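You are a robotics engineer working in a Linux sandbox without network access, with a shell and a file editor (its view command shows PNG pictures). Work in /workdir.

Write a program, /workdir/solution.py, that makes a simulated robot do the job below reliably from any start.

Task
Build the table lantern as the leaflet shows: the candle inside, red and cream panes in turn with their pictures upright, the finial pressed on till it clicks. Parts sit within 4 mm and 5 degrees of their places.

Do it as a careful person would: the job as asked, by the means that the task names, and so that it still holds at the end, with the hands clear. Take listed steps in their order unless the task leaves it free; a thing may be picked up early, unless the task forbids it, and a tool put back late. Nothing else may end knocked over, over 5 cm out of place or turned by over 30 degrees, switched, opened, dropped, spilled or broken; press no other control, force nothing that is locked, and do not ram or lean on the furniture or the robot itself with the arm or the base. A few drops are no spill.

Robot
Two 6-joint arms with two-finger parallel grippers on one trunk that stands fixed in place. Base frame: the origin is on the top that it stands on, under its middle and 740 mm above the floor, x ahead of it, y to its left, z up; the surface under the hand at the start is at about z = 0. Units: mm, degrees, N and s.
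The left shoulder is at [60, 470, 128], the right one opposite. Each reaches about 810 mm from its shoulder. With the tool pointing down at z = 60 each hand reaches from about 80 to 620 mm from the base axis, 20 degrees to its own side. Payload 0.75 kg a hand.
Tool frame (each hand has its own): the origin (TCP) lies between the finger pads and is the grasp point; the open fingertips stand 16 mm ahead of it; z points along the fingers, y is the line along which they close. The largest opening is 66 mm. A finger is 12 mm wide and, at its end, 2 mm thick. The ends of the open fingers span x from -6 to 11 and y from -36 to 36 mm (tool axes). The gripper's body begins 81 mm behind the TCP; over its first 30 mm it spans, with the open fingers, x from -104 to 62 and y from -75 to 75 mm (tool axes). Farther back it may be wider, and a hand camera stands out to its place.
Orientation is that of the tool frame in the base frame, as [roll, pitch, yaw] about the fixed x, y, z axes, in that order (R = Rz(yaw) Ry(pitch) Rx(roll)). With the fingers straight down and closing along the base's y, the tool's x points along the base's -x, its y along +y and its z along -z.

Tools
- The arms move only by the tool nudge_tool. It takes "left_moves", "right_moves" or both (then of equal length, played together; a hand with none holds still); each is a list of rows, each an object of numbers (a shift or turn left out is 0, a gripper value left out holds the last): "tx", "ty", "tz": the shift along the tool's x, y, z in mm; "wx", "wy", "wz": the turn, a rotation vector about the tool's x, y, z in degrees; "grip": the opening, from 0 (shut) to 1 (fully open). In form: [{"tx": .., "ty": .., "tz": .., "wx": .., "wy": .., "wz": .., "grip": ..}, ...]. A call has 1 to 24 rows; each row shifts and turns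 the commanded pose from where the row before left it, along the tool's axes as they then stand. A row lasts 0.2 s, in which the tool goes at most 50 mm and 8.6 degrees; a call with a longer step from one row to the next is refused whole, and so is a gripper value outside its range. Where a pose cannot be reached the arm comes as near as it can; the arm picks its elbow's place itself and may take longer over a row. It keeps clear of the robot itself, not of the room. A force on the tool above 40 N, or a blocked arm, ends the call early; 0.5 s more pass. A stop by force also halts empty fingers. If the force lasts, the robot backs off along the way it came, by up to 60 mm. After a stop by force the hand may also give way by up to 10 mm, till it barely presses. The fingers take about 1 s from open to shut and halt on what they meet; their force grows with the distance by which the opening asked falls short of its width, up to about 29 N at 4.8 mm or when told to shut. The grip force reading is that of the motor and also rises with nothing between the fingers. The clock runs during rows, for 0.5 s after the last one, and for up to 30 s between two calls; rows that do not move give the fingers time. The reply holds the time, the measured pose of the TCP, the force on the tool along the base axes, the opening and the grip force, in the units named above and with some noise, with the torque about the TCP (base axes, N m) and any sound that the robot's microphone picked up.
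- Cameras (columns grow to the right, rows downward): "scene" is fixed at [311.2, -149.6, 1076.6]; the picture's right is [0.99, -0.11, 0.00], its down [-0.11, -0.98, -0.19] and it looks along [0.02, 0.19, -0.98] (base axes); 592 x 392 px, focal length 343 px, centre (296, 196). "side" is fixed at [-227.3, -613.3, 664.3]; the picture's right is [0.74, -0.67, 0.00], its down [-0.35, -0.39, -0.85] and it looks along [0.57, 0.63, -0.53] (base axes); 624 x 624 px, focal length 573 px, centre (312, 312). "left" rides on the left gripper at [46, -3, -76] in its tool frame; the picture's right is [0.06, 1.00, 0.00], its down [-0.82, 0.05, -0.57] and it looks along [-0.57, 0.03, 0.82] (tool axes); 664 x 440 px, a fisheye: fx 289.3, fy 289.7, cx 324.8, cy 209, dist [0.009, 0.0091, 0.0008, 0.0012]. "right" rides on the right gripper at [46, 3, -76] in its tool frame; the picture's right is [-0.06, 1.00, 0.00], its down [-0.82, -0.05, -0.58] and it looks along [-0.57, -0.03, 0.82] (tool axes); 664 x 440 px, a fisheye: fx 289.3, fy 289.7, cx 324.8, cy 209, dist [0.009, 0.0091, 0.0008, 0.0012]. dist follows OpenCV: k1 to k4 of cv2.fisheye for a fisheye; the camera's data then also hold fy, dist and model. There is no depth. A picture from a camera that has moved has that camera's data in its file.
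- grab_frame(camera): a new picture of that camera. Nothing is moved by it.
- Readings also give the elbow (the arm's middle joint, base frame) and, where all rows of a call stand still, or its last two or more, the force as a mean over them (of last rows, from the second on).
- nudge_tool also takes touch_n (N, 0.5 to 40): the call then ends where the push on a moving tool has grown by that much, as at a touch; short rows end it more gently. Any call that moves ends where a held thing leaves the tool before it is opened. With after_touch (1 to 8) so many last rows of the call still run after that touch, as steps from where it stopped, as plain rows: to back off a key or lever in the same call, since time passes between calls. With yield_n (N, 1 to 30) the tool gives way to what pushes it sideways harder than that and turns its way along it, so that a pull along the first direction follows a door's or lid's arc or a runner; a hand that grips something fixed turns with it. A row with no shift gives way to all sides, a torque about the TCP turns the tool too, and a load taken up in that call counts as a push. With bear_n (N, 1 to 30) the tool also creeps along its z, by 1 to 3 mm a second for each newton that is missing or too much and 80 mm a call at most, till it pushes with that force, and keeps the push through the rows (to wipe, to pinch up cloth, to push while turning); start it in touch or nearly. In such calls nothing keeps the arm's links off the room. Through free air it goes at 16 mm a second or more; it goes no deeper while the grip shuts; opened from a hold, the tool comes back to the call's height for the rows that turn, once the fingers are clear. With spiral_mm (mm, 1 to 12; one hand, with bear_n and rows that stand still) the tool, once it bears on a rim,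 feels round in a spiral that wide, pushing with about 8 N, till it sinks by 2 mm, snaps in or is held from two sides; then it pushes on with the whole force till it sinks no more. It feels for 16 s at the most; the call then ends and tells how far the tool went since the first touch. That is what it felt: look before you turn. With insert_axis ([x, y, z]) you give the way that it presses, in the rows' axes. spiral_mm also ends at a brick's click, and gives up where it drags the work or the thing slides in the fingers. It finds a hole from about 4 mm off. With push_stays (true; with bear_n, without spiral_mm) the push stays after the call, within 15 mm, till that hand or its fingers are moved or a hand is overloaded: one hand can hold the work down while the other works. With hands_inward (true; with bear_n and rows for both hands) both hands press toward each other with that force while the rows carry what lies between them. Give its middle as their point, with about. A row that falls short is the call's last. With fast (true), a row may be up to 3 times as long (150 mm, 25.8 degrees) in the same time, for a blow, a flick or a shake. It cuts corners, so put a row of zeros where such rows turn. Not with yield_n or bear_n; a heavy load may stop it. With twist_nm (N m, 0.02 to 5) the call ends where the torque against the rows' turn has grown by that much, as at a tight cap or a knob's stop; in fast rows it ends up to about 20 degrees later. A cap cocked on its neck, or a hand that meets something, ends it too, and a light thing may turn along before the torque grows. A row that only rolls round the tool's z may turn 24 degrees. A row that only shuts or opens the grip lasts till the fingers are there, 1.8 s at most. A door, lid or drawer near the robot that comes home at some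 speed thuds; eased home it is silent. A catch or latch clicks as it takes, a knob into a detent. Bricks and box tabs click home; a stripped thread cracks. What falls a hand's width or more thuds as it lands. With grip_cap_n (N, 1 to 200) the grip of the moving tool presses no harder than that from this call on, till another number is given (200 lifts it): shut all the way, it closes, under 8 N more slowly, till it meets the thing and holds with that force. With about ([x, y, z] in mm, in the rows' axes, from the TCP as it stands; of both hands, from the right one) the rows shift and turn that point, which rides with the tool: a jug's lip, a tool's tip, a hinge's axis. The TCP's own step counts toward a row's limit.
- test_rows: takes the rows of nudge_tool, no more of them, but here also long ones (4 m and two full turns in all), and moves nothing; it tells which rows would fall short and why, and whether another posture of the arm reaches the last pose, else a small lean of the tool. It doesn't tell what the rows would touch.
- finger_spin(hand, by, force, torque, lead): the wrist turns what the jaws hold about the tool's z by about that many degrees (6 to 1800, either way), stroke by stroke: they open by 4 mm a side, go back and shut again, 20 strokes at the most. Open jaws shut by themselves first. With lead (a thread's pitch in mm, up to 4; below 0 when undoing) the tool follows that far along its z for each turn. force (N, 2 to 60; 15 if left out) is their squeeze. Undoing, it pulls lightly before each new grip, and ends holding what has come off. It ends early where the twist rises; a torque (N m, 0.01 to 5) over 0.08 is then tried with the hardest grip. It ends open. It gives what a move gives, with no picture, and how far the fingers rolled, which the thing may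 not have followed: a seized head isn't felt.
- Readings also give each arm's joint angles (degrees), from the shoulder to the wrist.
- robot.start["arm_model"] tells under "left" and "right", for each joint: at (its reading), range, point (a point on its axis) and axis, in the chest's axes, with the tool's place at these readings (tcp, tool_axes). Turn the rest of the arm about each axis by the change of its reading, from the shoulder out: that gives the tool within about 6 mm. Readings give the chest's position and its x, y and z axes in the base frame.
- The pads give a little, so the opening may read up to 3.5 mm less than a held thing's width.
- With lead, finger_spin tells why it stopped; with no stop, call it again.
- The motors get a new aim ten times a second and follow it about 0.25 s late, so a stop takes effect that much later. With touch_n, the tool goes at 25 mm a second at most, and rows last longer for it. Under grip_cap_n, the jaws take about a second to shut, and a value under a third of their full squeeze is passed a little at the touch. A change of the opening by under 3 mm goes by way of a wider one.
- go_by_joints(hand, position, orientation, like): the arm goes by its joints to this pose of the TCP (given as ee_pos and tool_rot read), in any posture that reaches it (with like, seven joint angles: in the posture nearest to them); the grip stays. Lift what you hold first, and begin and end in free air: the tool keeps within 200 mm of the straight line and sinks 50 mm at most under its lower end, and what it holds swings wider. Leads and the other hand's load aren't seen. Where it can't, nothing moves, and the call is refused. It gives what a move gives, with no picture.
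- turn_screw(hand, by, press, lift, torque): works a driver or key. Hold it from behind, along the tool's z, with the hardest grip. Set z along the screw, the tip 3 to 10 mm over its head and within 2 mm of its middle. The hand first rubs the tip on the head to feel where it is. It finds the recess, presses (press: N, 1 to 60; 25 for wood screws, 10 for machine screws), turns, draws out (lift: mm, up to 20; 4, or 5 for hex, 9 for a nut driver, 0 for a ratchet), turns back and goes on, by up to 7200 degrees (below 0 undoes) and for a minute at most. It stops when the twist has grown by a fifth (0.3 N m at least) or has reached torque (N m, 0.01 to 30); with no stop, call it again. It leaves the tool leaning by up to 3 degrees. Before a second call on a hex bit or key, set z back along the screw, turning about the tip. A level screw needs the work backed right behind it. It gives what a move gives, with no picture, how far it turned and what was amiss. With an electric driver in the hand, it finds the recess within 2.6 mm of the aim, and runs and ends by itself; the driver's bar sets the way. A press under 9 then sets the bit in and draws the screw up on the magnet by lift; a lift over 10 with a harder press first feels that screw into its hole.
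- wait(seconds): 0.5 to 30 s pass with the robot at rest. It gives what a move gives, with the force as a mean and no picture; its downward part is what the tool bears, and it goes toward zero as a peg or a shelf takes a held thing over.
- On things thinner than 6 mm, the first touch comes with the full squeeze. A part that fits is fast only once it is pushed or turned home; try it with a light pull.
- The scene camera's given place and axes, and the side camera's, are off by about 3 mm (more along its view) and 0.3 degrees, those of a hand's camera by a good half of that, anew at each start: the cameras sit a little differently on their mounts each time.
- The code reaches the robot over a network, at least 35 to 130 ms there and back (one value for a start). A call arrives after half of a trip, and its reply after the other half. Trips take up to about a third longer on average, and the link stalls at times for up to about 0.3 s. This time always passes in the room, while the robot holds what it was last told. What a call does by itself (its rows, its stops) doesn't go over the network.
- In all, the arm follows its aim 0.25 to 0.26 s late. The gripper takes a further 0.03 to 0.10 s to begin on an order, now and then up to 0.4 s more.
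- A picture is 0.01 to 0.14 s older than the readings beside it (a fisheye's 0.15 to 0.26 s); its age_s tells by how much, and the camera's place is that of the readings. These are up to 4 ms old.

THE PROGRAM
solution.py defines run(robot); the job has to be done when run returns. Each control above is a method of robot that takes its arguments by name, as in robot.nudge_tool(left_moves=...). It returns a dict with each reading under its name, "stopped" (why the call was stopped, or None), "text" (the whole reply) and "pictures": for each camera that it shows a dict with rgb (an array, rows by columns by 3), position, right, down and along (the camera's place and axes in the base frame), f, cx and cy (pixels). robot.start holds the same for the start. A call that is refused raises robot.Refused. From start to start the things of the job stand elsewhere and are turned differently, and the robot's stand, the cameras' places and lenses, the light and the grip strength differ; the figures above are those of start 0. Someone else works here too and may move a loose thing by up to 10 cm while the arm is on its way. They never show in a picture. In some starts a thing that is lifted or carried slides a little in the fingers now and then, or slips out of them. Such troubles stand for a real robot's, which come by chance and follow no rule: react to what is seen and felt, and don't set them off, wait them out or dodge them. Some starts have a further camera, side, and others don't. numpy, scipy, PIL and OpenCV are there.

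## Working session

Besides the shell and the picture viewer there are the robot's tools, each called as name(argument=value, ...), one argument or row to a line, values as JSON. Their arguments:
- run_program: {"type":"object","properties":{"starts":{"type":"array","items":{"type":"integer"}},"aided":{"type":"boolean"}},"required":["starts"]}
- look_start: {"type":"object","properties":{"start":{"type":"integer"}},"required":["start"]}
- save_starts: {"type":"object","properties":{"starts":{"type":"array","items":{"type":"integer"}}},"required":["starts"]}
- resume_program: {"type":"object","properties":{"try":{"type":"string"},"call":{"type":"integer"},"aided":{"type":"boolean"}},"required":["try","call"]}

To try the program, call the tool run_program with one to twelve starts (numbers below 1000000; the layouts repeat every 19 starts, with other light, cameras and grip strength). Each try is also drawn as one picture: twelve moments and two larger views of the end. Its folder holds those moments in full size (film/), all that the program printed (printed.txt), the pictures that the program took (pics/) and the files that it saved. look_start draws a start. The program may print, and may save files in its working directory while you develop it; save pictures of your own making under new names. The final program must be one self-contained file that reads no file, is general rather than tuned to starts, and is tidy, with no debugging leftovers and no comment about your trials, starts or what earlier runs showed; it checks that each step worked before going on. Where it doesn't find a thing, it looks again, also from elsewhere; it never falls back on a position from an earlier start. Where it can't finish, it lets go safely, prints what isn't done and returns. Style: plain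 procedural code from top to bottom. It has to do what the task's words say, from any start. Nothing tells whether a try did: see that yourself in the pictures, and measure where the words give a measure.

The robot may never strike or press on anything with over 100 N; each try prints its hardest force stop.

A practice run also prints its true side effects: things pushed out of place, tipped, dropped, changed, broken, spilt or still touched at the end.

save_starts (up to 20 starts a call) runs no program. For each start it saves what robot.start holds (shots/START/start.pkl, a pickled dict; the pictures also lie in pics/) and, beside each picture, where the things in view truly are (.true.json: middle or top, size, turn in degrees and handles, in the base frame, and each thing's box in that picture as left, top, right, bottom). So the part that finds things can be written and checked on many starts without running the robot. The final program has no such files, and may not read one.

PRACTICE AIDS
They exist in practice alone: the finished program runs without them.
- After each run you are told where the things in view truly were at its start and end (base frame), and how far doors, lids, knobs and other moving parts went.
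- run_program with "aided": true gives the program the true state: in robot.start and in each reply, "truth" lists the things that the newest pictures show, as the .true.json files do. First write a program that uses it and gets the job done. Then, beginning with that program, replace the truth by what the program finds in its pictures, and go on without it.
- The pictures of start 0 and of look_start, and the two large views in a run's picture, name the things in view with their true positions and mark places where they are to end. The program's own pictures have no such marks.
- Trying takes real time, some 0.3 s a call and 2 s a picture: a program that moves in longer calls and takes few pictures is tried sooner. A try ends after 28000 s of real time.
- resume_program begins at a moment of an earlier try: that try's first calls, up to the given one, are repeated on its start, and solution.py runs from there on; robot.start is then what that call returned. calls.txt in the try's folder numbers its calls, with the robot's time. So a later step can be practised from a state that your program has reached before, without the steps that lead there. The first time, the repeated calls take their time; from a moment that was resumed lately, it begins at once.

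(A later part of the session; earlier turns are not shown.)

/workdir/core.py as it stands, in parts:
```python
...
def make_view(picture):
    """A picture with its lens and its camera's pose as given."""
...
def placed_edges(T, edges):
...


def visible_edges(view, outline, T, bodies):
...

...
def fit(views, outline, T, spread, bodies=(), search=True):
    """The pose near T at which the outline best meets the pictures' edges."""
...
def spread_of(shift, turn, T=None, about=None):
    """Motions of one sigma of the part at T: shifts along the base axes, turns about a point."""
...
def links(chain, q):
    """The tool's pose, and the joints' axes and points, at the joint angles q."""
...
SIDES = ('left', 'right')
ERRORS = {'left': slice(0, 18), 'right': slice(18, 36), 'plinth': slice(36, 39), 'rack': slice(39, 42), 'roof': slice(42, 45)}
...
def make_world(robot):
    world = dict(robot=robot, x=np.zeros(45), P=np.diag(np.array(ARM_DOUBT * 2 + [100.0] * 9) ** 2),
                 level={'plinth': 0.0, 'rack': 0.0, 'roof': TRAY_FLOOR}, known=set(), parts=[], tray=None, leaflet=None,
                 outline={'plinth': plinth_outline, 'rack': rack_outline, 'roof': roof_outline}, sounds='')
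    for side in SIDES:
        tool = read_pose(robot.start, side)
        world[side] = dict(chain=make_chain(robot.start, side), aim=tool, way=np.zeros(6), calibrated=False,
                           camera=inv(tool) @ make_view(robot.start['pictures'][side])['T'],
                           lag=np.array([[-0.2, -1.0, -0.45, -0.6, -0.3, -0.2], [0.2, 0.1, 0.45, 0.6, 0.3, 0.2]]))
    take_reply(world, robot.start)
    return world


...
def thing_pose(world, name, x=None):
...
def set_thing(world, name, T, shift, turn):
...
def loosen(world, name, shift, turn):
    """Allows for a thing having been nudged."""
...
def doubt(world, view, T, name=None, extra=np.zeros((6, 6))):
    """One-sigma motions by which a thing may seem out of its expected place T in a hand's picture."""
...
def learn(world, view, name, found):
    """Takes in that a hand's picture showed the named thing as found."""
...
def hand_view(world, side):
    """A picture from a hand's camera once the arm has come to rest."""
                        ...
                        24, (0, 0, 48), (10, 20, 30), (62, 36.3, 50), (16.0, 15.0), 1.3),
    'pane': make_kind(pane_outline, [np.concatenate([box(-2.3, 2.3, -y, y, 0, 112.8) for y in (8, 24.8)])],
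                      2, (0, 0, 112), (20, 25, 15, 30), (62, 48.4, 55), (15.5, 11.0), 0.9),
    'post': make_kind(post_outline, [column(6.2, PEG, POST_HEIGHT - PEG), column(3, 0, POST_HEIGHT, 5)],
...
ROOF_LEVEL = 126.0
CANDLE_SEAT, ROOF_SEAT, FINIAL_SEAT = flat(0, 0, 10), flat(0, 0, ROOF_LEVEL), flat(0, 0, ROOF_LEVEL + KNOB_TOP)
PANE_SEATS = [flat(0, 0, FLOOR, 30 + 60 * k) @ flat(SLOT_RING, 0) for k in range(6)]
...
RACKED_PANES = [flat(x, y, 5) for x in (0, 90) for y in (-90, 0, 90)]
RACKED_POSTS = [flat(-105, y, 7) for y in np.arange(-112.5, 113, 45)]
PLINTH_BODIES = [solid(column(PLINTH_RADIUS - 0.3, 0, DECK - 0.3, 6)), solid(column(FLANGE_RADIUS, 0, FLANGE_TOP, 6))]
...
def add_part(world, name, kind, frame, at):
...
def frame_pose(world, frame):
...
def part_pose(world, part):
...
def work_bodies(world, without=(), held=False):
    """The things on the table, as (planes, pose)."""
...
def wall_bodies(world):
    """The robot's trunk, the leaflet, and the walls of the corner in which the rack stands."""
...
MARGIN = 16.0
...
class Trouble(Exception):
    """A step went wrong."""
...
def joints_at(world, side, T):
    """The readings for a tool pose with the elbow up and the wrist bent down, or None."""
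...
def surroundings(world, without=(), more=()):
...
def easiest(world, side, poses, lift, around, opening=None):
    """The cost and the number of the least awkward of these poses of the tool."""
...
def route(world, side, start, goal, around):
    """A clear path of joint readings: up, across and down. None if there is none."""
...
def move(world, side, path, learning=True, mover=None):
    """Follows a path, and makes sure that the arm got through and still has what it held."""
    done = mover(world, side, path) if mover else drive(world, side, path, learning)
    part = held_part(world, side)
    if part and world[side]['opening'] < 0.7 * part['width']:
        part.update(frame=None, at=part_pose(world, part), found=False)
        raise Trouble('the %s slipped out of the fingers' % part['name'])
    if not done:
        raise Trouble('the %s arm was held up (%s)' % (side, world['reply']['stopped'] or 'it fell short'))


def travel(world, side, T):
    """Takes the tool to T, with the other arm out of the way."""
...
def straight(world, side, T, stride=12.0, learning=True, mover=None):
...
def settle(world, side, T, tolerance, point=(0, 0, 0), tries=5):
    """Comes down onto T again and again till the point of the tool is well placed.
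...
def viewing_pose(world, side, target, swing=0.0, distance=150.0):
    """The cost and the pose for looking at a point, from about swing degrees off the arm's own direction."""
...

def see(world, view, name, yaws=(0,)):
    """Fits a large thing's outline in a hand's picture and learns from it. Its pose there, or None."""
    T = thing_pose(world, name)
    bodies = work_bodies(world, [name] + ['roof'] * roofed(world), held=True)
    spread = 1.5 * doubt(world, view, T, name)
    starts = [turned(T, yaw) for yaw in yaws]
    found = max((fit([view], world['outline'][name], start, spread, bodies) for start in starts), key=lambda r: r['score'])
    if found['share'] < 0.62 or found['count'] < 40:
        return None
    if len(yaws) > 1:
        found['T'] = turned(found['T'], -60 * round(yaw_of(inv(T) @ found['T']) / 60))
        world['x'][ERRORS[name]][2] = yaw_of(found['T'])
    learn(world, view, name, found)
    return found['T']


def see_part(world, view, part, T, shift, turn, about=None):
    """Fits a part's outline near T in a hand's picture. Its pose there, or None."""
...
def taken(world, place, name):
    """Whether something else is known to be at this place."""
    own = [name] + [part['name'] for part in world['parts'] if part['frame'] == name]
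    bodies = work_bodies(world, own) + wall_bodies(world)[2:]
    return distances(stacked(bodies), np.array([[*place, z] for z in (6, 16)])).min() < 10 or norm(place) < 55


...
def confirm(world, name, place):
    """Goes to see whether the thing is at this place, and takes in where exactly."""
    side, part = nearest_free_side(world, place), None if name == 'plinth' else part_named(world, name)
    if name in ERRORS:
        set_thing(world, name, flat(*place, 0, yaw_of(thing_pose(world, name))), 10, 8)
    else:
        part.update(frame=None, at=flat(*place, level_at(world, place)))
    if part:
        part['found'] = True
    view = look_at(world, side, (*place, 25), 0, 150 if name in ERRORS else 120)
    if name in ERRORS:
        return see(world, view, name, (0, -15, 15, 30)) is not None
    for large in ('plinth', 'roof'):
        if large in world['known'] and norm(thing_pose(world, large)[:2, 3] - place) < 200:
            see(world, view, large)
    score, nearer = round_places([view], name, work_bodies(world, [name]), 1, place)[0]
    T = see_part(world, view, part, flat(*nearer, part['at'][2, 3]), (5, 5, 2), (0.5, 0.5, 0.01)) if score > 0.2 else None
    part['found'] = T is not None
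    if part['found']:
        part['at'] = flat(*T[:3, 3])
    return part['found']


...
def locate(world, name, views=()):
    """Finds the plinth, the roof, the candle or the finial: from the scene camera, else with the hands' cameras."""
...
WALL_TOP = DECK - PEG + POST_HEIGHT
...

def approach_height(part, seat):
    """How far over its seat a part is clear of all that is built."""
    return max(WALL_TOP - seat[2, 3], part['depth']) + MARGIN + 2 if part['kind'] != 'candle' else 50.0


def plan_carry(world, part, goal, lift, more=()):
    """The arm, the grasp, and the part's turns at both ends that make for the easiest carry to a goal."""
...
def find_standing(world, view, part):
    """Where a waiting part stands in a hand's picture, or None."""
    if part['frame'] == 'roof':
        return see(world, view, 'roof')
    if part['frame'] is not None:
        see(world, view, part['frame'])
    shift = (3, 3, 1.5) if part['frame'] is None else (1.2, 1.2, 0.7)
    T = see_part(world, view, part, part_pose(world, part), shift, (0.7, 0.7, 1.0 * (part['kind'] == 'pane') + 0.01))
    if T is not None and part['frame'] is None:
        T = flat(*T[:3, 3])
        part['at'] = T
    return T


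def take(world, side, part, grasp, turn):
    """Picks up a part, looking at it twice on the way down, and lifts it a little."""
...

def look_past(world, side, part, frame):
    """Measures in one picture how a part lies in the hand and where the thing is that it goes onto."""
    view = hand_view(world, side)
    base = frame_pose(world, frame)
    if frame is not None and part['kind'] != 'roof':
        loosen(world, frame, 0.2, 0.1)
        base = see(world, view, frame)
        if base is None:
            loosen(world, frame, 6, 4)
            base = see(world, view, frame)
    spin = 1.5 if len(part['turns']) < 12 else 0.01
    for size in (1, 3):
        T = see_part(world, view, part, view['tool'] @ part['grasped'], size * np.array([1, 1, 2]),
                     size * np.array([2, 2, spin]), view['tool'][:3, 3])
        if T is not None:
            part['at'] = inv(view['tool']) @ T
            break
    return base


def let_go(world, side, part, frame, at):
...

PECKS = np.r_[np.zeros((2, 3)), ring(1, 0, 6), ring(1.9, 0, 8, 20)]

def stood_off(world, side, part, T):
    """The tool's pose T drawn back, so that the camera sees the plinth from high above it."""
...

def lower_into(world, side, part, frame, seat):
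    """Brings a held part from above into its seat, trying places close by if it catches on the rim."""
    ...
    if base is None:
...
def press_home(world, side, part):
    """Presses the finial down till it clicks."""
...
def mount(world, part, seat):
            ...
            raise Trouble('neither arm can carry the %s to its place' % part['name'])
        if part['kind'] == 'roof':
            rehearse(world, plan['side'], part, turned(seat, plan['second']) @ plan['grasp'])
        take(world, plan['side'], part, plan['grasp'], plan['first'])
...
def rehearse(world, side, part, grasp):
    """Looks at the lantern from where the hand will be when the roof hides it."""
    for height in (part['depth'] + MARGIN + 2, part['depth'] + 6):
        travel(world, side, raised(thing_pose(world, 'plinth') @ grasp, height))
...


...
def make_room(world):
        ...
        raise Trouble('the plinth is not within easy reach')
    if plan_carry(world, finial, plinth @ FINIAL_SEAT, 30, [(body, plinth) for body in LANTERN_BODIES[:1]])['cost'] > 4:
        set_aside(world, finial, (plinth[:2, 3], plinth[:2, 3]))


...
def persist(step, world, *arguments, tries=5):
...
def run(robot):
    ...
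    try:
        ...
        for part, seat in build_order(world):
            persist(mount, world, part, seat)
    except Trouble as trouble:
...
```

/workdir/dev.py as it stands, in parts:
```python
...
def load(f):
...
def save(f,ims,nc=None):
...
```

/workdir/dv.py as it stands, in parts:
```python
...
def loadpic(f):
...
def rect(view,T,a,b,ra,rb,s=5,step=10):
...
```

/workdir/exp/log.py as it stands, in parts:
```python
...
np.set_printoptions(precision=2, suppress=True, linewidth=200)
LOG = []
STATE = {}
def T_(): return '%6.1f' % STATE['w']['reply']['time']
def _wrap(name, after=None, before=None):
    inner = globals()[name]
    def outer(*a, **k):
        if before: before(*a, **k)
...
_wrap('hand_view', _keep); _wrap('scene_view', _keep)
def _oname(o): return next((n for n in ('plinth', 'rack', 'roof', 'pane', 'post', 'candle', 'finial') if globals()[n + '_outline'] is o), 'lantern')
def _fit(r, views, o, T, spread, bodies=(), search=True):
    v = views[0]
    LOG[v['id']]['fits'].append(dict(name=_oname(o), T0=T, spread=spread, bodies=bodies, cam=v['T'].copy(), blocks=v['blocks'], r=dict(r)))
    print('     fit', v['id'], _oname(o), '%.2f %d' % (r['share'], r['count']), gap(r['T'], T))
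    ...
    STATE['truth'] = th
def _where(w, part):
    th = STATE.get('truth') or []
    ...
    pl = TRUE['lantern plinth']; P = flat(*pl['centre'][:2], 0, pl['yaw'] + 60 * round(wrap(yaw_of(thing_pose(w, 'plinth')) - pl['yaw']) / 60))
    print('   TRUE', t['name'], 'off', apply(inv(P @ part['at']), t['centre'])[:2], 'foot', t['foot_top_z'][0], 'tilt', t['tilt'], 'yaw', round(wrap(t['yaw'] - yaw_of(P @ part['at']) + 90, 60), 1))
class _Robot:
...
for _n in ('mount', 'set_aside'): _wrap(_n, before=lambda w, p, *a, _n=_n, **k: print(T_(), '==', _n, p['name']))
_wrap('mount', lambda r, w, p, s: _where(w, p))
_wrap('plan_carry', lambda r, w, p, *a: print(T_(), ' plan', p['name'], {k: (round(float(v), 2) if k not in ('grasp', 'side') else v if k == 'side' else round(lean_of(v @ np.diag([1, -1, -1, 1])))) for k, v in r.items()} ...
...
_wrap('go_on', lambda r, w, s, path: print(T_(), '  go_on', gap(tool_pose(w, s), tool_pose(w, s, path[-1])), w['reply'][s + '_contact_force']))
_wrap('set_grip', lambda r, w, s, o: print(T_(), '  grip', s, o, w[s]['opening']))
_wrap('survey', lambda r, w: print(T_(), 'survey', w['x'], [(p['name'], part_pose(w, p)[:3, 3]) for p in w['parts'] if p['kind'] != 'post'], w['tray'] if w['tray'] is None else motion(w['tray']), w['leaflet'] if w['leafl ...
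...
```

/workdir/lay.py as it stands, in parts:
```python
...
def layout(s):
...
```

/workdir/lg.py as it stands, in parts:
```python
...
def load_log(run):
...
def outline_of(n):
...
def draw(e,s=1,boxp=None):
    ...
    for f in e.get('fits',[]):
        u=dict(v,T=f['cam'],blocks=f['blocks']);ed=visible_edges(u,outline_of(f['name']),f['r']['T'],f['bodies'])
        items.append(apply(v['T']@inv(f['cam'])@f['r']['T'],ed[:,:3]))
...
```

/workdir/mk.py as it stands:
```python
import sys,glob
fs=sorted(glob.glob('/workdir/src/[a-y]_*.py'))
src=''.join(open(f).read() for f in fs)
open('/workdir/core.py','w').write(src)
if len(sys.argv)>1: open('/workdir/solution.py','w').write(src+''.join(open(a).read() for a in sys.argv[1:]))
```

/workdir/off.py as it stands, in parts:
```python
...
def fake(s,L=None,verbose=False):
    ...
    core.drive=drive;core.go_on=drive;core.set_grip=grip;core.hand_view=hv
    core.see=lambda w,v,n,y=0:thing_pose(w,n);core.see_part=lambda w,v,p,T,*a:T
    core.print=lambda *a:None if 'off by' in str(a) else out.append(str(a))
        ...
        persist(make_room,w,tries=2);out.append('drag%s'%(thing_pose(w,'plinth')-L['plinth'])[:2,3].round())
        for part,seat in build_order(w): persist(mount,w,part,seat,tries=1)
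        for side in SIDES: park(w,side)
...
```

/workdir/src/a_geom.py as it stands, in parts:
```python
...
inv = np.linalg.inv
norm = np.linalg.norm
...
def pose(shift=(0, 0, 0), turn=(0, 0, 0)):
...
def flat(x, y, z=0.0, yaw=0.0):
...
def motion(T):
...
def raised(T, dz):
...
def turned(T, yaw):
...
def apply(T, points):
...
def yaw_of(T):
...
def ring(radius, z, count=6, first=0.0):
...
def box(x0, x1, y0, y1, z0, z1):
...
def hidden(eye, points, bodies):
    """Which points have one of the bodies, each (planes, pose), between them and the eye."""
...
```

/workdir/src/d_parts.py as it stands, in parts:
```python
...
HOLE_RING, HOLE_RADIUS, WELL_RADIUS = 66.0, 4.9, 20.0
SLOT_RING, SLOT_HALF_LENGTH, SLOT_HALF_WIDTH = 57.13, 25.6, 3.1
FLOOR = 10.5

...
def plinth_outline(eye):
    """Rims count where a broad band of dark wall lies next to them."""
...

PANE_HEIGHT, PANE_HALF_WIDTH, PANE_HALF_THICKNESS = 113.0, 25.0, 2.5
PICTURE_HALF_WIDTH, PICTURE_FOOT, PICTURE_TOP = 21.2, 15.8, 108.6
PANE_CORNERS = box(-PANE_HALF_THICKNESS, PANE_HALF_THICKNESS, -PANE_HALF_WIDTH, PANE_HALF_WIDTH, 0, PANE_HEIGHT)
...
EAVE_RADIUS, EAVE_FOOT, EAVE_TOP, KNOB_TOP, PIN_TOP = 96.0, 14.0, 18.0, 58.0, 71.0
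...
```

```bash
cd /workdir && cat > ed.py <<'E'
def sub(f,a,b,n=1):
    f=f if '/' in f or '.' in f else __import__('glob').glob('/workdir/src/%s_*.py'%f)[0]
    s=open(f).read(); assert s.count(a)>=1,(f,a); open(f,'w').write(s.replace(a,b) if n==0 else s.replace(a,b,n))
def redef(f,name,new):
    "replace a top-level def"
    import re
    f=__import__('glob').glob('/workdir/src/%s_*.py'%f)[0];s=open(f).read()
    m=re.search(r'^def %s\(.*?(?=^\S|\Z)'%name,s[0:],re.S|re.M); 
    i=s.index('def %s('%name); j=re.compile(r'^[^\s]',re.M).search(s,i+4); j=j.start() if j else len(s)
    open(f,'w').write(s[:i]+(new.strip('\n')+'\n\n\n' if new else '')+s[j:])
E
python3 - <<'E'
from ed import *
sub('d','FLOOR = 10.5','FLOOR = 10.0')
sub('d','113.0, 25.0, 2.5','112.9, 24.65, 2.4')
sub('d','21.2, 15.8, 108.6','20.9, 15.9, 108.35')
sub('h','box(-2.3, 2.3, -y, y, 0, 112.8) for y in (8, 24.8)','box(-2.2, 2.2, -y, y, 0.2, 112.7) for y in (8, 24.45)')
sub('h','(15.5, 11.0), 0.9','(16.0, 11.5), 0.9')
sub('h','flat(0, 0, 10), flat(0, 0, ROOF_LEVEL), flat(0, 0, ROOF_LEVEL + KNOB_TOP)','flat(0, 0, FLOOR), flat(0, 0, ROOF_LEVEL), flat(0, 0, KNOB_TOP)')
sub('f',"""tray=None, leaflet=None,
                 outline={'plinth': plinth_outline, 'rack': rack_outline, 'roof': roof_outline}, sounds='')""","""tray=None, leaflet=None, sounds='')""")
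sub('i',"0.7 * part['width']","0.45 * part['width']")
redef('j','roofed','''
def lantern_outline(world):
    """The plinth's outline. Once the panes hide most of it, the parts that it bears count too."""
    parts = [part for part in world['parts'] if part['frame'] == 'plinth' and part['found']]
    cover = [(body, part['at']) for part in parts for body in part['bodies']]

    def outline(eye):
        edges = plinth_outline(eye)
        if len(parts) > len(PANE_SEATS):
            more = np.concatenate([placed_edges(part['at'], part['outline'](apply(inv(part['at']), eye))[::3]) for part in parts])
            edges = np.r_[edges, more[~hidden(eye, more[:, :3], [(PLINTH_BODIES[0], np.eye(4))])]]
        return edges[~hidden(eye, edges[:, :3], cover)]

    return outline


def with_load(world, name):
    """The names of a thing and of what moves with it."""
    return [name] + [part['name'] for part in world['parts'] if part['frame'] == name != 'rack']
''')
redef('j','see','''
def see(world, view, name, yaws=(0,)):
    """Fits a large thing's outline in a hand's picture and learns from it. Its pose there, or None."""
    T, bodies = thing_pose(world, name), work_bodies(world, with_load(world, name), held=True)
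    outline = {'plinth': lantern_outline(world), 'rack': rack_outline, 'roof': roof_outline}[name]
    spread = 1.5 * doubt(world, view, T, name)
    found = max((fit([view], outline, turned(T, yaw), spread, bodies) for yaw in yaws), key=lambda r: r['score'])
    if found['share'] < 0.6 or found['count'] < (40 if norm(spread[:3], axis=1).max() > 4 else 15):
        return None
    if len(yaws) > 1:
        found['T'] = turned(found['T'], -60 * round(yaw_of(inv(T) @ found['T']) / 60))
        world['x'][ERRORS[name]][2] = yaw_of(found['T'])
    learn(world, view, name, found)
    return found['T']
''')
sub('j',"""    own = [name] + [part['name'] for part in world['parts'] if part['frame'] == name]
    bodies = work_bodies(world, own) + wall_bodies(world)[2:]""","""    bodies = work_bodies(world, with_load(world, name)) + wall_bodies(world)[2:]""")
sub('j',"(0, -15, 15, 30)","(0, -15, 15, -30, 30)")
redef('k','look_past','''
def look_past(world, side, part, frame):
    """Measures in one picture how a part lies in the hand and where the thing is that it goes onto."""
    view = hand_view(world, side)
    spin = 1.5 if len(part['turns']) < 12 else 0.01
    fits = [fit([view], part['outline'], view['tool'] @ at,
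                spread_of(size * np.array([1, 1, 2]), size * np.array([2, 2, spin]), view['tool'] @ at, view['tool'][:3, 3]),
                work_bodies(world, [part['name']])) for at, size in ((part['at'], 1), (part['grasped'], 3))]
    best = max(fits, key=lambda r: r['score'])
    if best['share'] > 0.55:
        part['at'] = inv(view['tool']) @ best['T']
    if frame is None or part['kind'] == 'roof':
        return frame_pose(world, frame)
    for shift, turn in ((0.2, 0.1), (6, 4)):
        loosen(world, frame, shift, turn)
        base = see(world, view, frame)
        if base is not None:
            return base
    return None
''')
sub('k',"PECKS = np.r_[np.zeros((2, 3)), ring(1, 0, 6), ring(1.9, 0, 8, 20)]","PECKS = np.r_[np.zeros((3, 3)), ring(0.8, 0, 4), np.zeros((1, 3)), ring(1.6, 0, 6, 15)]")
sub('k',"""def approach_height(part, seat):
    \"\"\"How far over its seat a part is clear of all that is built.\"\"\"
    return max(WALL_TOP - seat[2, 3], part['depth']) + MARGIN + 2 if part['kind'] != 'candle' else 50.0
""","""def approach_height(part, seat):
    \"\"\"How far over its seat a part is clear of all that is built.\"\"\"
    return (WALL_TOP - seat[2, 3] if part['kind'] in ('pane', 'post') else part['depth']) + MARGIN + 4
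""")
redef('k','lower_into','''
def carry(world, side, part, T, stride, **how):
    straight(world, side, T @ inv(part['at']), stride, **how)


def line_up(world, side, part, T, tolerance):
    """Brings the foot of a held part to within the tolerance of where it is at T."""
    if norm((part_pose(world, part) - T)[:3, 3] * (1, 1, 0.3)) > tolerance:
        settle(world, side, T @ inv(part['at']), tolerance, part['at'][:3, 3])


def try_seat(world, side, part, frame, seat, aim):
    """Lowers a part from just above its seat. True if it went in; else it is lifted again."""
    depth = part['depth']
    carry(world, side, part, raised(aim, depth - 6), 2.5, mover=go_on)
    if (part_pose(world, part) - aim)[2, 3] < depth - 1.5:
        carry(world, side, part, raised(aim, depth - part['carried']), 3, mover=go_on)
        base = look_past(world, side, part, frame)
        miss = (inv(aim if base is None else base @ seat) @ part_pose(world, part))[:3, 3]
        if miss[2] < depth - 3.5 and norm(miss[:2]) < 4.5:
            return True
    carry(world, side, part, raised(aim, depth + 10), 5, learning=False)
    return False


def lower_into(world, side, part, frame, seat):
    """Brings a held part into its seat, trying places close by if it catches on the rim.
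    A post comes down outside the panes and then in between them. False if the seat is not there."""
    outward = pose(14.0 * (part['kind'] == 'post') * seat[:3, 3] * (1, 1, 0) / HOLE_RING)
    high, low, hover = approach_height(part, seat), part['depth'] + 16, part['depth'] + 6
    travel(world, side, stood_off(world, side, part, raised(frame_pose(world, frame) @ outward @ seat, high) @ inv(part['at'])))
    base = look_past(world, side, part, frame)
    if base is not None and high > low + 20:
        carry(world, side, part, raised(base @ outward @ seat, high), 25)
        line_up(world, side, part, raised(base @ outward @ seat, high - 6), 4.0)
        carry(world, side, part, raised(base @ outward @ seat, low), 12)
        base = look_past(world, side, part, frame)
    if base is None:
        return False
    carry(world, side, part, raised(base @ seat, low - 2), 4)
    for peck in PECKS * part['play']:
        line_up(world, side, part, raised(base @ seat @ pose(peck), hover), 1.0)
        seen = look_past(world, side, part, frame)
        base = base if seen is None else seen
        line_up(world, side, part, raised(base @ seat @ pose(peck), hover), 0.4 * part['play'])
        if try_seat(world, side, part, frame, seat, base @ seat @ pose(peck)):
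            return True
    carry(world, side, part, raised(base @ outward @ seat, low), 4)
    raise Trouble('the %s does not go into its place' % part['name'])
''')
redef('k','mount','''
def mount(world, part, frame, seat):
    """Puts one part into its seat on the plinth or the roof, and looks whether it sits there."""
    if not part['found']:
        locate(world, part['name'])
    if part['frame'] not in SIDES:
        plan = plan_carry(world, part, thing_pose(world, frame) @ seat, approach_height(part, seat))
        if plan['cost'] == np.inf:
            raise Trouble('neither arm can carry the %s to its place' % part['name'])
        if part['kind'] == 'roof':
            rehearse(world, plan['side'], part, turned(seat, plan['second']) @ plan['grasp'])
        take(world, plan['side'], part, plan['grasp'], plan['first'])
    side, world['sounds'] = part['frame'], ''
    poses = [thing_pose(world, frame) @ turned(seat, yaw) @ inv(part['at']) for yaw in part['turns']]
    seat = turned(seat, part['turns'][easiest(world, side, poses, approach_height(part, seat), surroundings(world))[1]])
    if not lower_into(world, side, part, frame, seat):
        locate(world, frame)
        raise Trouble('the %s was not where it had been' % frame)
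    if part['kind'] == 'finial':
        press_home(world, side, part)
    if part['kind'] == 'roof':
        world['level']['roof'] = ROOF_LEVEL
        set_thing(world, 'roof', thing_pose(world, 'plinth') @ seat, 1.5, 1)
        frame, seat = 'roof', np.eye(4)
    let_go(world, side, part, frame, seat)
    view = hand_view(world, side)
    base = see(world, view, frame)
    base = thing_pose(world, frame) if base is None else base
    T = see_part(world, view, part, base @ seat, (1, 1, 3), (1.5, 1.5, 0.01))
    miss = None if T is None else motion(inv(base @ seat) @ T)
    print(part['name'], 'sits off by', miss)
    if T is not None and part['kind'] != 'roof':
        part['at'] = inv(base) @ T
    part['seated'] = True
''')
sub('k',"plinth @ FINIAL_SEAT","plinth @ ROOF_SEAT @ FINIAL_SEAT")
sub('k',"""    if part['frame'] == 'roof':
        return see""","""    if part['kind'] == 'roof':
        return see""")
sub('k',"(part['depth'] + MARGIN + 2, part['depth'] + 6)","(part['depth'] + MARGIN + 4, part['depth'] + 6)")
sub('k',"""            persist(mount, world, part, seat)""","""            persist(mount, world, part, 'roof' if part['kind'] == 'finial' else 'plinth', seat)""")
sub('off.py',"persist(mount,w,part,seat,tries=1)","persist(mount,w,part,'roof' if part['kind']=='finial' else 'plinth',seat,tries=1)")
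sub('off.py',"core.see_part=lambda w,v,p,T,*a:T","core.see_part=lambda w,v,p,T,*a:T;core.fit=lambda v,o,T,*a:dict(T=T,score=1,share=1)")
sub('exp/log.py',"lambda r, w, p, s: _where(w, p)","lambda r, w, p, f, s: _where(w, p, s)")
sub('exp/log.py',"def _where(w, part):","def _where(w, part, seat):")
sub('exp/log.py',"P @ part['at']","P @ seat",0)
sub('exp/log.py',"LOG = []\n","LOG = []\n_out = open('log.txt', 'w'); _print = print\ndef print(*a):\n    _print(*a, file=_out, flush=True)\n    if str(a[0]).startswith(('Not done', 'Traceback')): _print(*a)\n")
sub('exp/log.py',"""    LOG[v['id']]['fits'].append(dict(name=_oname(o),""","""    LOG[v['id']]['fits'].append(dict(edges=visible_edges(v, o, r['T'], bodies)[:, :3].astype(np.float32), name=_oname(o),""")
sub('exp/log.py',"spread=spread, bodies=bodies,","spread=spread, bodies=bodies if not isinstance(bodies, list) else [(b.astype(np.float32), t.astype(np.float32)) for b, t in bodies],")
sub('exp/log.py',"if globals()[n + '_outline'] is o), 'lantern')","if globals()[n + '_outline'] is o), 'plinth')")
sub('exp/log.py',"_wrap('set_grip'","""_wrap('try_seat', lambda r, w, s, p, f, seat, aim: print(T_(), '  try ->', r), lambda w, s, p, f, seat, aim: print(T_(), '  try from', motion(inv(aim) @ part_pose(w, p)), 'in hand', motion(inv(p['grasped']) @ p['at'])))
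_wrap('set_grip'""")
sub('lg.py',"u=dict(v,T=f['cam'],blocks=f['blocks']);ed=visible_edges(u,outline_of(f['name']),f['r']['T'],f['bodies'])","ed=f['edges']")
E
python3 mk.py exp/log.py && python3 off.py 0 14 2
```

```text
0 fi0.3r10 drag[-102.   43.] ca0.0l10 pa0.4l20 pa0.4l20 pa0.3l20 pa0.4l20 pa0.5l20 pa0.0l20 po0.3l28 po0.2l20 po0.1l20 po0.2l20 po0.2l20 po0.3l20 ro0.0r10 fi0.2r10 cpu 5 sim 524
14 fi0.1l10 drag[0. 0.] ca0.0r10 pa0.3l20 pa0.3l20 pa0.2l20 pa0.1l20 pa0.2l20 pa0.1l20 po0.0l20 po0.1l20 po0.2l20 po0.2l20 po0.3l20 po0.4l20 ro0.0r10 fi0.0l10 cpu 5 sim 510
2 ASIDE ca0.5r30 fi2.3r20 drag[-61.  -2.] ca0.0l10 pa0.5l20 pa0.5l20 pa0.2l20 pa0.2l20 pa0.2l20 pa0.2l20 po0.3l20 po0.3l20 po0.2l20 po0.2l20 po0.3l20 po0.4l20 ro0.3r20 fi2.3r20 cpu 6 sim 556
```

run_program(
  starts=[14,2,5,7],
  aided=true,
)

```text
start 14: the program ran to its end; ended at 1003 s after 723 calls; force stops 0; side effects: ln post3 is still touched; picture: runs/014_start14/film.png
truly, at the start (base frame, mm): lantern plinth middle [184.0, 33.0, 13.0], turned -25.0 degrees; battery candle middle [143.0, -148.0, 38.0], turned 14.0 degrees; lantern post middle [241.0, 422.0, 69.0], turned -90.0 degrees; red pane middle [346.0, 400.0, 62.0], turned -90.0 degrees; lantern post middle [241.0, 377.0, 69.0], turned -90.0 degrees; cream pane middle [436.0, 400.0, 62.0], turned -90.0 degrees; lantern post middle [241.0, 332.0, 69.0], turned -90.0 degrees; red pane middle [346.0, 310.0, 62.0], turned -90.0 degrees; lantern post middle [241.0, 287.0, 69.0], turned -90.0 degrees; cream pane middle [436.0, 310.0, 62.0], turned -90.0 degrees; lantern post middle [241.0, 242.0, 69.0], turned -90.0 degrees; red pane middle [346.0, 220.0, 62.0], turned -90.0 degrees; lantern post middle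 [241.0, 197.0, 69.0], turned -90.0 degrees; cream pane middle [436.0, 220.0, 62.0], turned -90.0 degrees; lantern roof middle [373.0, -230.0, 41.0], turned -90.0 degrees; brass finial middle [388.0, 76.0, 20.0], turned 88.0 degrees
truly, at the end (base frame, mm): lantern plinth middle [184.0, 33.0, 13.0], turned -25.0 degrees; battery candle middle [183.0, 33.0, 48.0], turned 19.0 degrees; lantern post middle [241.0, 422.0, 69.0], turned -90.0 degrees; red pane middle [151.0, 82.0, 67.0], turned -145.0 degrees; lantern post middle [241.0, 377.0, 69.0], turned -90.0 degrees; cream pane middle [208.0, 82.0, 67.0], turned 155.0 degrees; lantern post middle [252.0, 470.0, 213.0], turned -130.0 degrees; red pane middle [239.0, 38.0, 67.0], turned -85.0 degrees; lantern post middle [130.0, -4.0, 76.0], turned 94.0 degrees; cream pane middle [127.0, 29.0, 67.0], turned 95.0 degrees; lantern post middle [244.0, 5.0, 76.0], turned -85.0 degrees; red pane middle [159.0, -21.0, 67.0], turned 155.0 degrees; lantern post middle [189.0, -33.0, 76.0], turned -100.0 degrees; cream pane middle [218.0, -16.0, 67.0], turned -145.0 degrees; lantern roof middle [373.0, -230.0, 41.0], turned -90.0 degrees; brass finial middle [388.0, 76.0, 20.0], turned 88.0 degrees
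Not done: the right hand cannot get a view there

start 2: the program ran to its end; ended at 495 s after 339 calls; force stops 0; side effects: ln pane2 is still touched; picture: runs/014_start2/film.png
truly, at the start (base frame, mm): lantern plinth middle [356.0, 37.0, 13.0], turned 84.0 degrees; battery candle middle [235.0, 111.0, 38.0], turned 91.0 degrees; lantern post middle [241.0, 422.0, 69.0], turned -90.0 degrees; red pane middle [346.0, 400.0, 62.0], turned -90.0 degrees; lantern post middle [241.0, 377.0, 69.0], turned -90.0 degrees; cream pane middle [436.0, 400.0, 62.0], turned -90.0 degrees; lantern post middle [241.0, 332.0, 69.0], turned -90.0 degrees; red pane middle [346.0, 310.0, 62.0], turned -90.0 degrees; lantern post middle [241.0, 287.0, 69.0], turned -90.0 degrees; cream pane middle [436.0, 310.0, 62.0], turned -90.0 degrees; lantern post middle [241.0, 242.0, 69.0], turned -90.0 degrees; red pane middle [346.0, 220.0, 62.0], turned -90.0 degrees; lantern post middle [241.0, 197.0, 69.0], turned -90.0 degrees; cream pane middle [436.0, 220.0, 62.0], turned -90.0 degrees; lantern roof middle [346.0, -262.0, 41.0], turned -98.0 degrees; brass finial middle [189.0, -346.0, 25.0], turned -125.0 degrees
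truly, at the end (base frame, mm): lantern plinth middle [292.0, 36.0, 13.0], turned 88.0 degrees; battery candle middle [291.0, 37.0, 48.0], turned 88.0 degrees; lantern post middle [241.0, 422.0, 69.0], turned -90.0 degrees; red pane middle [232.0, 39.0, 67.0], turned -92.0 degrees; lantern post middle [241.0, 377.0, 69.0], turned -90.0 degrees; cream pane middle [262.0, 469.0, 213.0], turned -90.0 degrees; lantern post middle [241.0, 332.0, 69.0], turned -90.0 degrees; red pane middle [324.0, 87.0, 67.0], turned 148.0 degrees; lantern post middle [241.0, 287.0, 69.0], turned -90.0 degrees; cream pane middle [261.0, -12.0, 67.0], turned 148.0 degrees; lantern post middle [241.0, 242.0, 69.0], turned -90.0 degrees; red pane middle [320.0, -16.0, 67.0], turned -152.0 degrees; lantern post middle [241.0, 197.0, 69.0], turned -90.0 degrees; cream pane middle [349.0, 34.0, 67.0], turned -92.0 degrees; lantern roof middle [346.0, -262.0, 41.0], turned -98.0 degrees; brass finial middle [189.0, -346.0, 25.0], turned -125.0 degrees
Not done: the plinth was not where it had been

start 5: the program ran to its end; ended at 57 s after 31 calls; force stops 0; side effects: none; picture: runs/014_start5/film.png
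truly, at the start (base frame, mm): lantern plinth middle [292.0, -24.0, 13.0], turned -98.0 degrees; battery candle middle [-4.0, -183.0, 38.0], turned 149.0 degrees; lantern post middle [191.0, 372.0, 69.0], turned -90.0 degrees; red pane middle [296.0, 350.0, 62.0], turned -90.0 degrees; lantern post middle [191.0, 327.0, 69.0], turned -90.0 degrees; cream pane middle [386.0, 350.0, 62.0], turned -90.0 degrees; lantern post middle [191.0, 282.0, 69.0], turned -90.0 degrees; red pane middle [296.0, 260.0, 62.0], turned -90.0 degrees; lantern post middle [191.0, 237.0, 69.0], turned -90.0 degrees; cream pane middle [386.0, 260.0, 62.0], turned -90.0 degrees; lantern post middle [191.0, 192.0, 69.0], turned -90.0 degrees; red pane middle [296.0, 170.0, 62.0], turned -90.0 degrees; lantern post middle [191.0, 147.0, 69.0], turned -90.0 degrees; cream pane middle [386.0, 170.0, 62.0], turned -90.0 degrees; lantern roof middle [323.0, -280.0, 41.0], turned -90.0 degrees; brass finial middle [71.0, -139.0, 20.0], turned 82.0 degrees
truly, at the end (base frame, mm): lantern plinth middle [292.0, -24.0, 13.0], turned -98.0 degrees; battery candle middle [-4.0, -183.0, 38.0], turned 149.0 degrees; lantern post middle [191.0, 372.0, 69.0], turned -90.0 degrees; red pane middle [296.0, 350.0, 62.0], turned -90.0 degrees; lantern post middle [191.0, 327.0, 69.0], turned -90.0 degrees; cream pane middle [386.0, 350.0, 62.0], turned -90.0 degrees; lantern post middle [191.0, 282.0, 69.0], turned -90.0 degrees; red pane middle [296.0, 260.0, 62.0], turned -90.0 degrees; lantern post middle [191.0, 237.0, 69.0], turned -90.0 degrees; cream pane middle [386.0, 260.0, 62.0], turned -90.0 degrees; lantern post middle [191.0, 192.0, 69.0], turned -90.0 degrees; red pane middle [296.0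, 170.0, 62.0], turned -90.0 degrees; lantern post middle [191.0, 147.0, 69.0], turned -90.0 degrees; cream pane middle [386.0, 170.0, 62.0], turned -90.0 degrees; lantern roof middle [323.0, -280.0, 41.0], turned -90.0 degrees; brass finial middle [71.0, -139.0, 20.0], turned 82.0 degrees
Not done: the left arm was held up (stopped in row 10 (left hand): the arm was blocked (upper arm on something outside); the commanded pose is now the measured one)

start 7: the program ran to its end; ended at 60 s after 32 calls; force stops 0; side effects: none; picture: runs/014_start7/film.png
truly, at the start (base frame, mm): lantern plinth middle [252.0, -3.0, 13.0], turned 174.0 degrees; battery candle middle [53.0, -82.0, 38.0], turned 32.0 degrees; lantern post middle [141.0, 372.0, 69.0], turned -90.0 degrees; red pane middle [246.0, 350.0, 62.0], turned -90.0 degrees; lantern post middle [141.0, 327.0, 69.0], turned -90.0 degrees; cream pane middle [336.0, 350.0, 62.0], turned -90.0 degrees; lantern post middle [141.0, 282.0, 69.0], turned -90.0 degrees; red pane middle [246.0, 260.0, 62.0], turned -90.0 degrees; lantern post middle [141.0, 237.0, 69.0], turned -90.0 degrees; cream pane middle [336.0, 260.0, 62.0], turned -90.0 degrees; lantern post middle [141.0, 192.0, 69.0], turned -90.0 degrees; red pane middle [246.0, 170.0, 62.0], turned -90.0 degrees; lantern post middle [141.0, 147.0, 69.0], turned -90.0 degrees; cream pane middle [336.0, 170.0, 62.0], turned -90.0 degrees; lantern roof middle [273.0, -280.0, 41.0], turned -90.0 degrees; brass finial middle [20.0, -293.0, 20.0], turned -38.0 degrees
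truly, at the end (base frame, mm): lantern plinth middle [252.0, -3.0, 13.0], turned 174.0 degrees; battery candle middle [53.0, -82.0, 38.0], turned 32.0 degrees; lantern post middle [141.0, 372.0, 69.0], turned -90.0 degrees; red pane middle [246.0, 350.0, 62.0], turned -90.0 degrees; lantern post middle [141.0, 327.0, 69.0], turned -90.0 degrees; cream pane middle [336.0, 350.0, 62.0], turned -90.0 degrees; lantern post middle [141.0, 282.0, 69.0], turned -90.0 degrees; red pane middle [246.0, 260.0, 62.0], turned -90.0 degrees; lantern post middle [141.0, 237.0, 69.0], turned -90.0 degrees; cream pane middle [336.0, 260.0, 62.0], turned -90.0 degrees; lantern post middle [141.0, 192.0, 69.0], turned -90.0 degrees; red pane middle [246.0, 170.0, 62.0], turned -90.0 degrees; lantern post middle [141.0, 147.0, 69.0], turned -90.0 degrees; cream pane middle [336.0, 170.0, 62.0], turned -90.0 degrees; lantern roof middle [273.0, -280.0, 41.0], turned -90.0 degrees; brass finial middle [20.0, -293.0, 20.0], turned -38.0 degrees
Not done: the left arm was held up (stopped in row 10 (left hand): the arm was blocked (upper arm on something outside); the commanded pose is now the measured one)
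Traceback (most recent call last):
  File "solution.py", line 1890, in run
    try: _run(_Robot(robot))
         ~~~~^^^^^^^^^^^^^^^
  File "solution.py", line 1813, in run
    park(world, side)
    ~~~~^^^^^^^^^^^^^
  File "solution.py", line 1238, in park
    go_round(world, side, park_pose(world, side))
    ~~~~~~~~^^^^^^^^^^^^^^^^^^^^^^^^^^^^^^^^^^^^^
  File "solution.py", line 1830, in outer
    r = inner(*a, **k)
  File "solution.py", line 1204, in go_round
    move(world, side, path)
    ~~~~^^^^^^^^^^^^^^^^^^^
  File "solution.py", line 1182, in move
    raise Trouble('the %s arm was held up (%s)' % (side, world['reply']['stopped'] or 'it fell short'))
<run_path>.Trouble: the left arm was held up (stopped in row 3 (left hand): the arm was blocked; the commanded pose is now the measured one)
```

```bash
cd /workdir && tail -12 runs/014_start5/log.txt | cut -c1-220; grep -v "^  *File\|~~" runs/014_start7/log.txt | tail -22 | head -12| cut -c1-220; grep -E "TRUE|sits off|==|Trouble|!!|try " runs/014_start14/log.txt | cut -c1-150 | sed -n '1,200p' | grep -v "try from" | tr '\n' ';' | sed 's/  */ /g; s/== mount/\n==/g' | cut -c1-420
```

```text
     fit 5 roof 0.76 469 [ 13.93 -11.77  -1.12   0.47   0.14  -0.32]
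     fit 5 roof 0.78 469 [ 14.01 -11.8   -1.14   0.52   0.24  -0.22]
  35.3   travel right [ 270. -470.  268.] [-2.58  3.88  3.01] [ -2. -35. 114.   5.  93.   3.]
  39.0   travel left [273.  24. 210.] [-1.04  1.5  -1.13] [65. 16. 73. -1. 76.  0.]
     fit 6 plinth 1.00 370 [-11.04 -21.26   3.51  -2.6    0.2    1.01]
  43.4   travel left [310.  14. 171.] [ 1.67 -0.21 -0.74] [ 57.  29.  61.  14.  82. -63.]
     fit 7 plinth 1.00 359 [ 1.48  1.35  0.45 -0.39 -0.3   0.08]
  49.8   travel left [254. -13. 161.] [ 0.46 -0.87 -7.21] [ 74.  30.  63. -13.  80.  65.]
     fit 8 plinth 1.00 354 [-0.22 -0.58 -0.27  0.08 -0.2  -0.07]
  54.2 !! stopped in row 10 (left hand): the arm was blocked (upper arm on something outside); the commanded pose is now the measured one | None [[0.0, 1.1, -1.2], [1.5, 0.4, 2.9]] [66.0, 66.0]
Not done: the left arm was held up (stopped in row 10 (left hand): the arm was blocked (upper arm on something outside); the commanded pose is now the measured one)
  56.9   travel left [270. 470. 268.] [-0.11 -3.75  3.56] [  0. -35. 113.   3.  88.   0.]
     fit 5 roof 0.93 443 [-10.06  -5.28   0.42   0.15   0.11  12.58]
     fit 5 roof 0.93 443 [-10.06  -5.28   0.43   0.14   0.12  -2.42]
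     fit 5 roof 0.93 443 [-10.06  -5.28   0.42   0.14   0.12  -2.42]
  40.6   travel right [ 270. -470.  268.] [-0.13  3.95  0.77] [  2. -35. 113.   1.  88.   0.]
  44.1   travel left [235.  37. 210.] [-0.25  0.48 -0.98] [68. 12. 81. -4. 77. -0.]
     fit 6 plinth 1.00 367 [-1.2   0.59  0.05  0.29  0.16 -0.14]
  48.6   travel left [274.  24. 171.] [0.07 0.85 1.35] [ 59.  23.  70.  10.  85. -66.]
     fit 7 plinth 1.00 370 [ 2.78 -1.    1.33 -0.1  -0.22 -0.  ]
  55.0   travel left [219.  -1. 161.] [ 0.8   0.9  -3.28] [ 76.  24.  72. -17.  83.  64.]
     fit 8 plinth 1.00 398 [-0.57 -0.38 -0.35  0.2  -0.08 -0.08]
  58.8 !! stopped in row 10 (left hand): the arm was blocked (upper arm on something outside); the commanded pose is now the measured one | None [[-0.3, 1.9, -3.3], [-0.3, -0.7, 1.5]] [66.0, 66.0]
Not done: the left arm was held up (stopped in row 10 (left hand): the arm was blocked (upper arm on something outside); the commanded pose is now the measured one)
 72.7 
== candle; 99.4 try -> True;candle sits off by [-0.7 0.42 -0.01 -0. 0.35 0.02]; TRUE battery candle off [ 0. -0.] foot 10.0 tilt 0 yaw 14.0; 103.8 
== red pane 3; 154.4 try -> True;red pane 3 sits off by [ 0.19 -0.44 -0.04 0.25 -1.9 0.11]; TRUE red pane off [-1.67 -0.62] foot 10.0 tilt 2 yaw 0.0; 158.8 
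== red pane 2; 203.1 try -> True;red pane 2 sits off by [ 0.32 0.17 -0.05 -0.3 -0.12 -0.04]; TRUE red pane off [0.09 0.01] foot 10.0 tilt 0 yaw 0.0; 207.4 
== red pane 1; 242.0 try -> True;red pane 1 sits off by [ 0.52 0.45 0.15 -0.01 -0.32 -0.02]; TRUE red pane off [-0.28 -0.75] foot 10.0 tilt 0 yaw 0.0; 246.3 
== cream pane 2; 283.3 try -> True;cream pane 2 sits off by [ 0.16 -0.16 0.26 -0.05 -0.19 0.21]; TRUE cream pane off [0.3 0.07] foot 10.0 tilt 0 yaw 0.0; 287.9 
== cream pane 3; 333.0 try -> False; 344.1 try -> True;cream pane 3 sits off by [ 0.36 -0.33 0.09 0.31 0.06 0.12]; TRUE cream pane off [ 0. -0.98] foot 10.0 tilt 0 yaw 0.0; 348.5 
== cream pane 1; 398.6 try -> True;cream pane 1 sits off by [-0.59 -0.13 0.85 0.36 2.13 0.09]; TRUE cream pane off [-1.67 -0.62] foot 10.0 tilt 2 yaw 0.0; 402.8 
== post 1; 439.4 try -> True;post 1 sits off by [ 0.4 -0.22 0.3 -0.07 -0.41 -0. ]; TRUE lantern post off [ 0.18 -0.77] foot 14.0 tilt 0 yaw 15.0; 444.1 
== post 2;Trouble: the plinth was not where it had been.; 480.3 
== post 2; 506.5 try -> False; 517.1 try -> False; 524.5 try -> False; 538.7 try -> False; 553.4 try -> False; 563.5 try -> False; 574.0 try -> False; 587.0 try -> False; 596.0 try -> False; 605.7 try -> True;post 2 sits off by [ 1.81 1. -0.83 0.5 -0.37 -0.01]; TRUE lantern post off [ 0.21 -0.02] foot 14.0 tilt 0 yaw -30.0; 610.6 
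== post 3;Trouble: the plinth was not where it had been.; 655.9 
== post 3; 689.5 try -> True;post 3 sits off by [-0.46 -0.49 0.77 0.23 -0.27 -0. ]; TRUE lantern post off [-0.54 -0.66] foot 14.0 tilt 0 yaw 29.0; 694.4 
== post 4; 734.4 try -> False; 744.1 try -> False; 755.1 try -> False; 765.0 try -> False; 777.4 try -> False; 787.0 try -> False; 795.6 try -> False; 805.7 try -> False; 815.7 try -> False; 830.2 try -> False; 844.4 try -> False; 855.5 try -> False; 871.5 try -> False; 883.3 try -> False;Trouble: the post 4 does not go into its place.; 884.8 
== post 4;Trouble: the right hand cannot get a view there.; 916.7 
== post 4;Trouble: the right hand cannot get a view there.; 943.2 
== post 4;Trouble: the right hand cannot get a view there.; 970.4 
== post 4;Trouble: the right hand cannot get a view there.;
```

View /workdir/runs/014_start7/film.png

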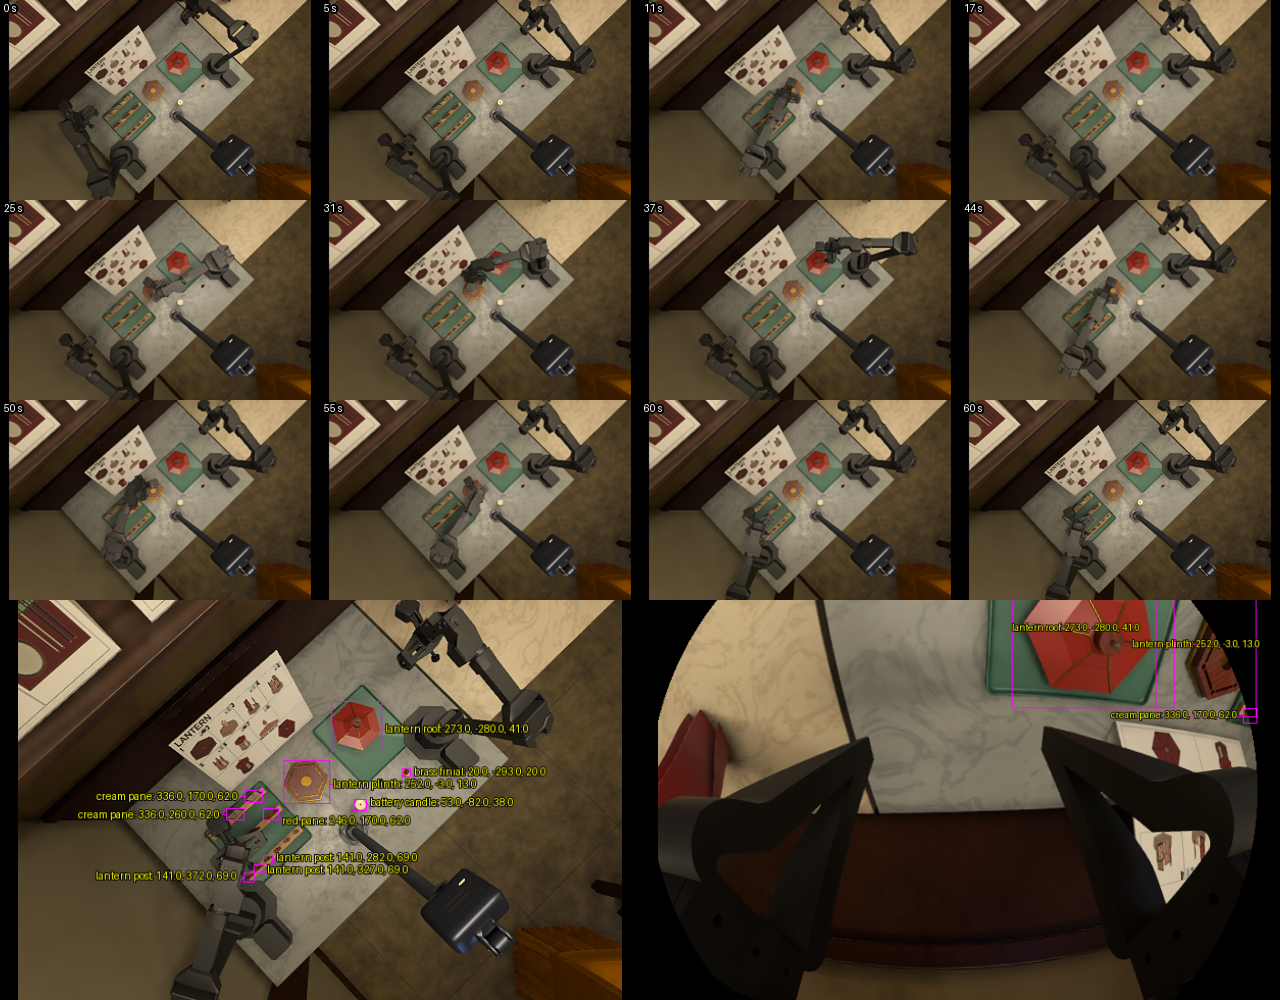

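```bash
cd /workdir && cat > t7.py <<'E'
from lay import *
import lg
ims=[]
for s in (5,7,14):
    L=layout(s);v=make_view(loadpic(f'shots/{s}/pics/000_scene.png'))
    ims.append(rect(v,L['rack'],(0,1,0),(1,0,0),(150,500),(-450,450),1,50))
save('v/a.png',ims,3)
for s,run in((5,'014_start5'),(7,'014_start7')):
    st=pickle.load(open(f'shots/{s}/start.pkl','rb'));L=layout(s)
    class R: start=st
    w=make_world(R);G=lg.load_log(run);w['x']=G[-1]['x'];w['left']['q']=G[-1]['v']['q'];w['left']['calibrated']=True
    for n in('plinth','rack'): w['known'].add(n)
    print(w['x'][39:42],motion(L['rack']))
    for k,at in enumerate(RACKED_PANES): add_part(w,'pane%d'%k,'pane','rack',at)['red']=k<3
    for k,at in enumerate(RACKED_POSTS): add_part(w,'post%d'%k,'post','rack',at)
    T=viewing_pose(w,'left',apply(thing_pose(w,'rack'),(0,0,20)),30,230)[1]
    path=route(w,'left',w['left']['q'],joints_at(w,'left',T),surroundings(w))
    for q in path[5:]: print(q.round(),(links(w['left']['chain'],q)[2][2]-L['rack'][:3,3]).round())
    print(links(w['left']['chain'],w['left']['q'])[2].round())
E
python3 t7.py; ls runs/014_start7/film
```

```text
[292.5 270.    0. ] [296. 260.   0.   0.   0.   0.]
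[ 62.  -8.  97. -10.  79.  53.] [-228.  194.  434.]
[ 60. -14. 103. -10.  79.  50.] [-244.  223.  434.]
[ 58. -20. 109. -10.  79.  48.] [-262.  251.  430.]
[ 56. -27. 114.  -9.  79.  46.] [-281.  278.  423.]
[ 56. -27. 114.  -9.  79.  46.] [-281.  278.  423.]
[[ 60. 470.  80.]
 [ 60. 470. 128.]
 [116. 277. 359.]
 [171.  85. 350.]
 [199. -11. 346.]
 [225. -18. 245.]]
[252.5 262.5   0. ] [246. 260.   0.   0.   0.   0.]
[ 68. -12. 102. -15.  86.  52.] [-188.  215.  434.]
[ 66. -18. 107. -15.  87.  50.] [-201.  245.  432.]
[ 65. -24. 112. -15.  87.  48.] [-215.  273.  426.]
[ 64. -30. 117. -14.  88.  46.] [-231.  300.  417.]
[ 64. -30. 117. -14.  88.  46.] [-231.  300.  417.]
[[ 60. 470.  80.]
 [ 60. 470. 128.]
 [103. 297. 377.]
 [151. 104. 356.]
 [174.   8. 346.]
 [205.  12. 246.]]
00_0s.png
01_5s.png
02_11s.png
03_17s.png
04_25s.png
05_31s.png
06_37s.png
07_44s.png
08_50s.png
09_55s.png
10_60s.png
11_60s.png
```

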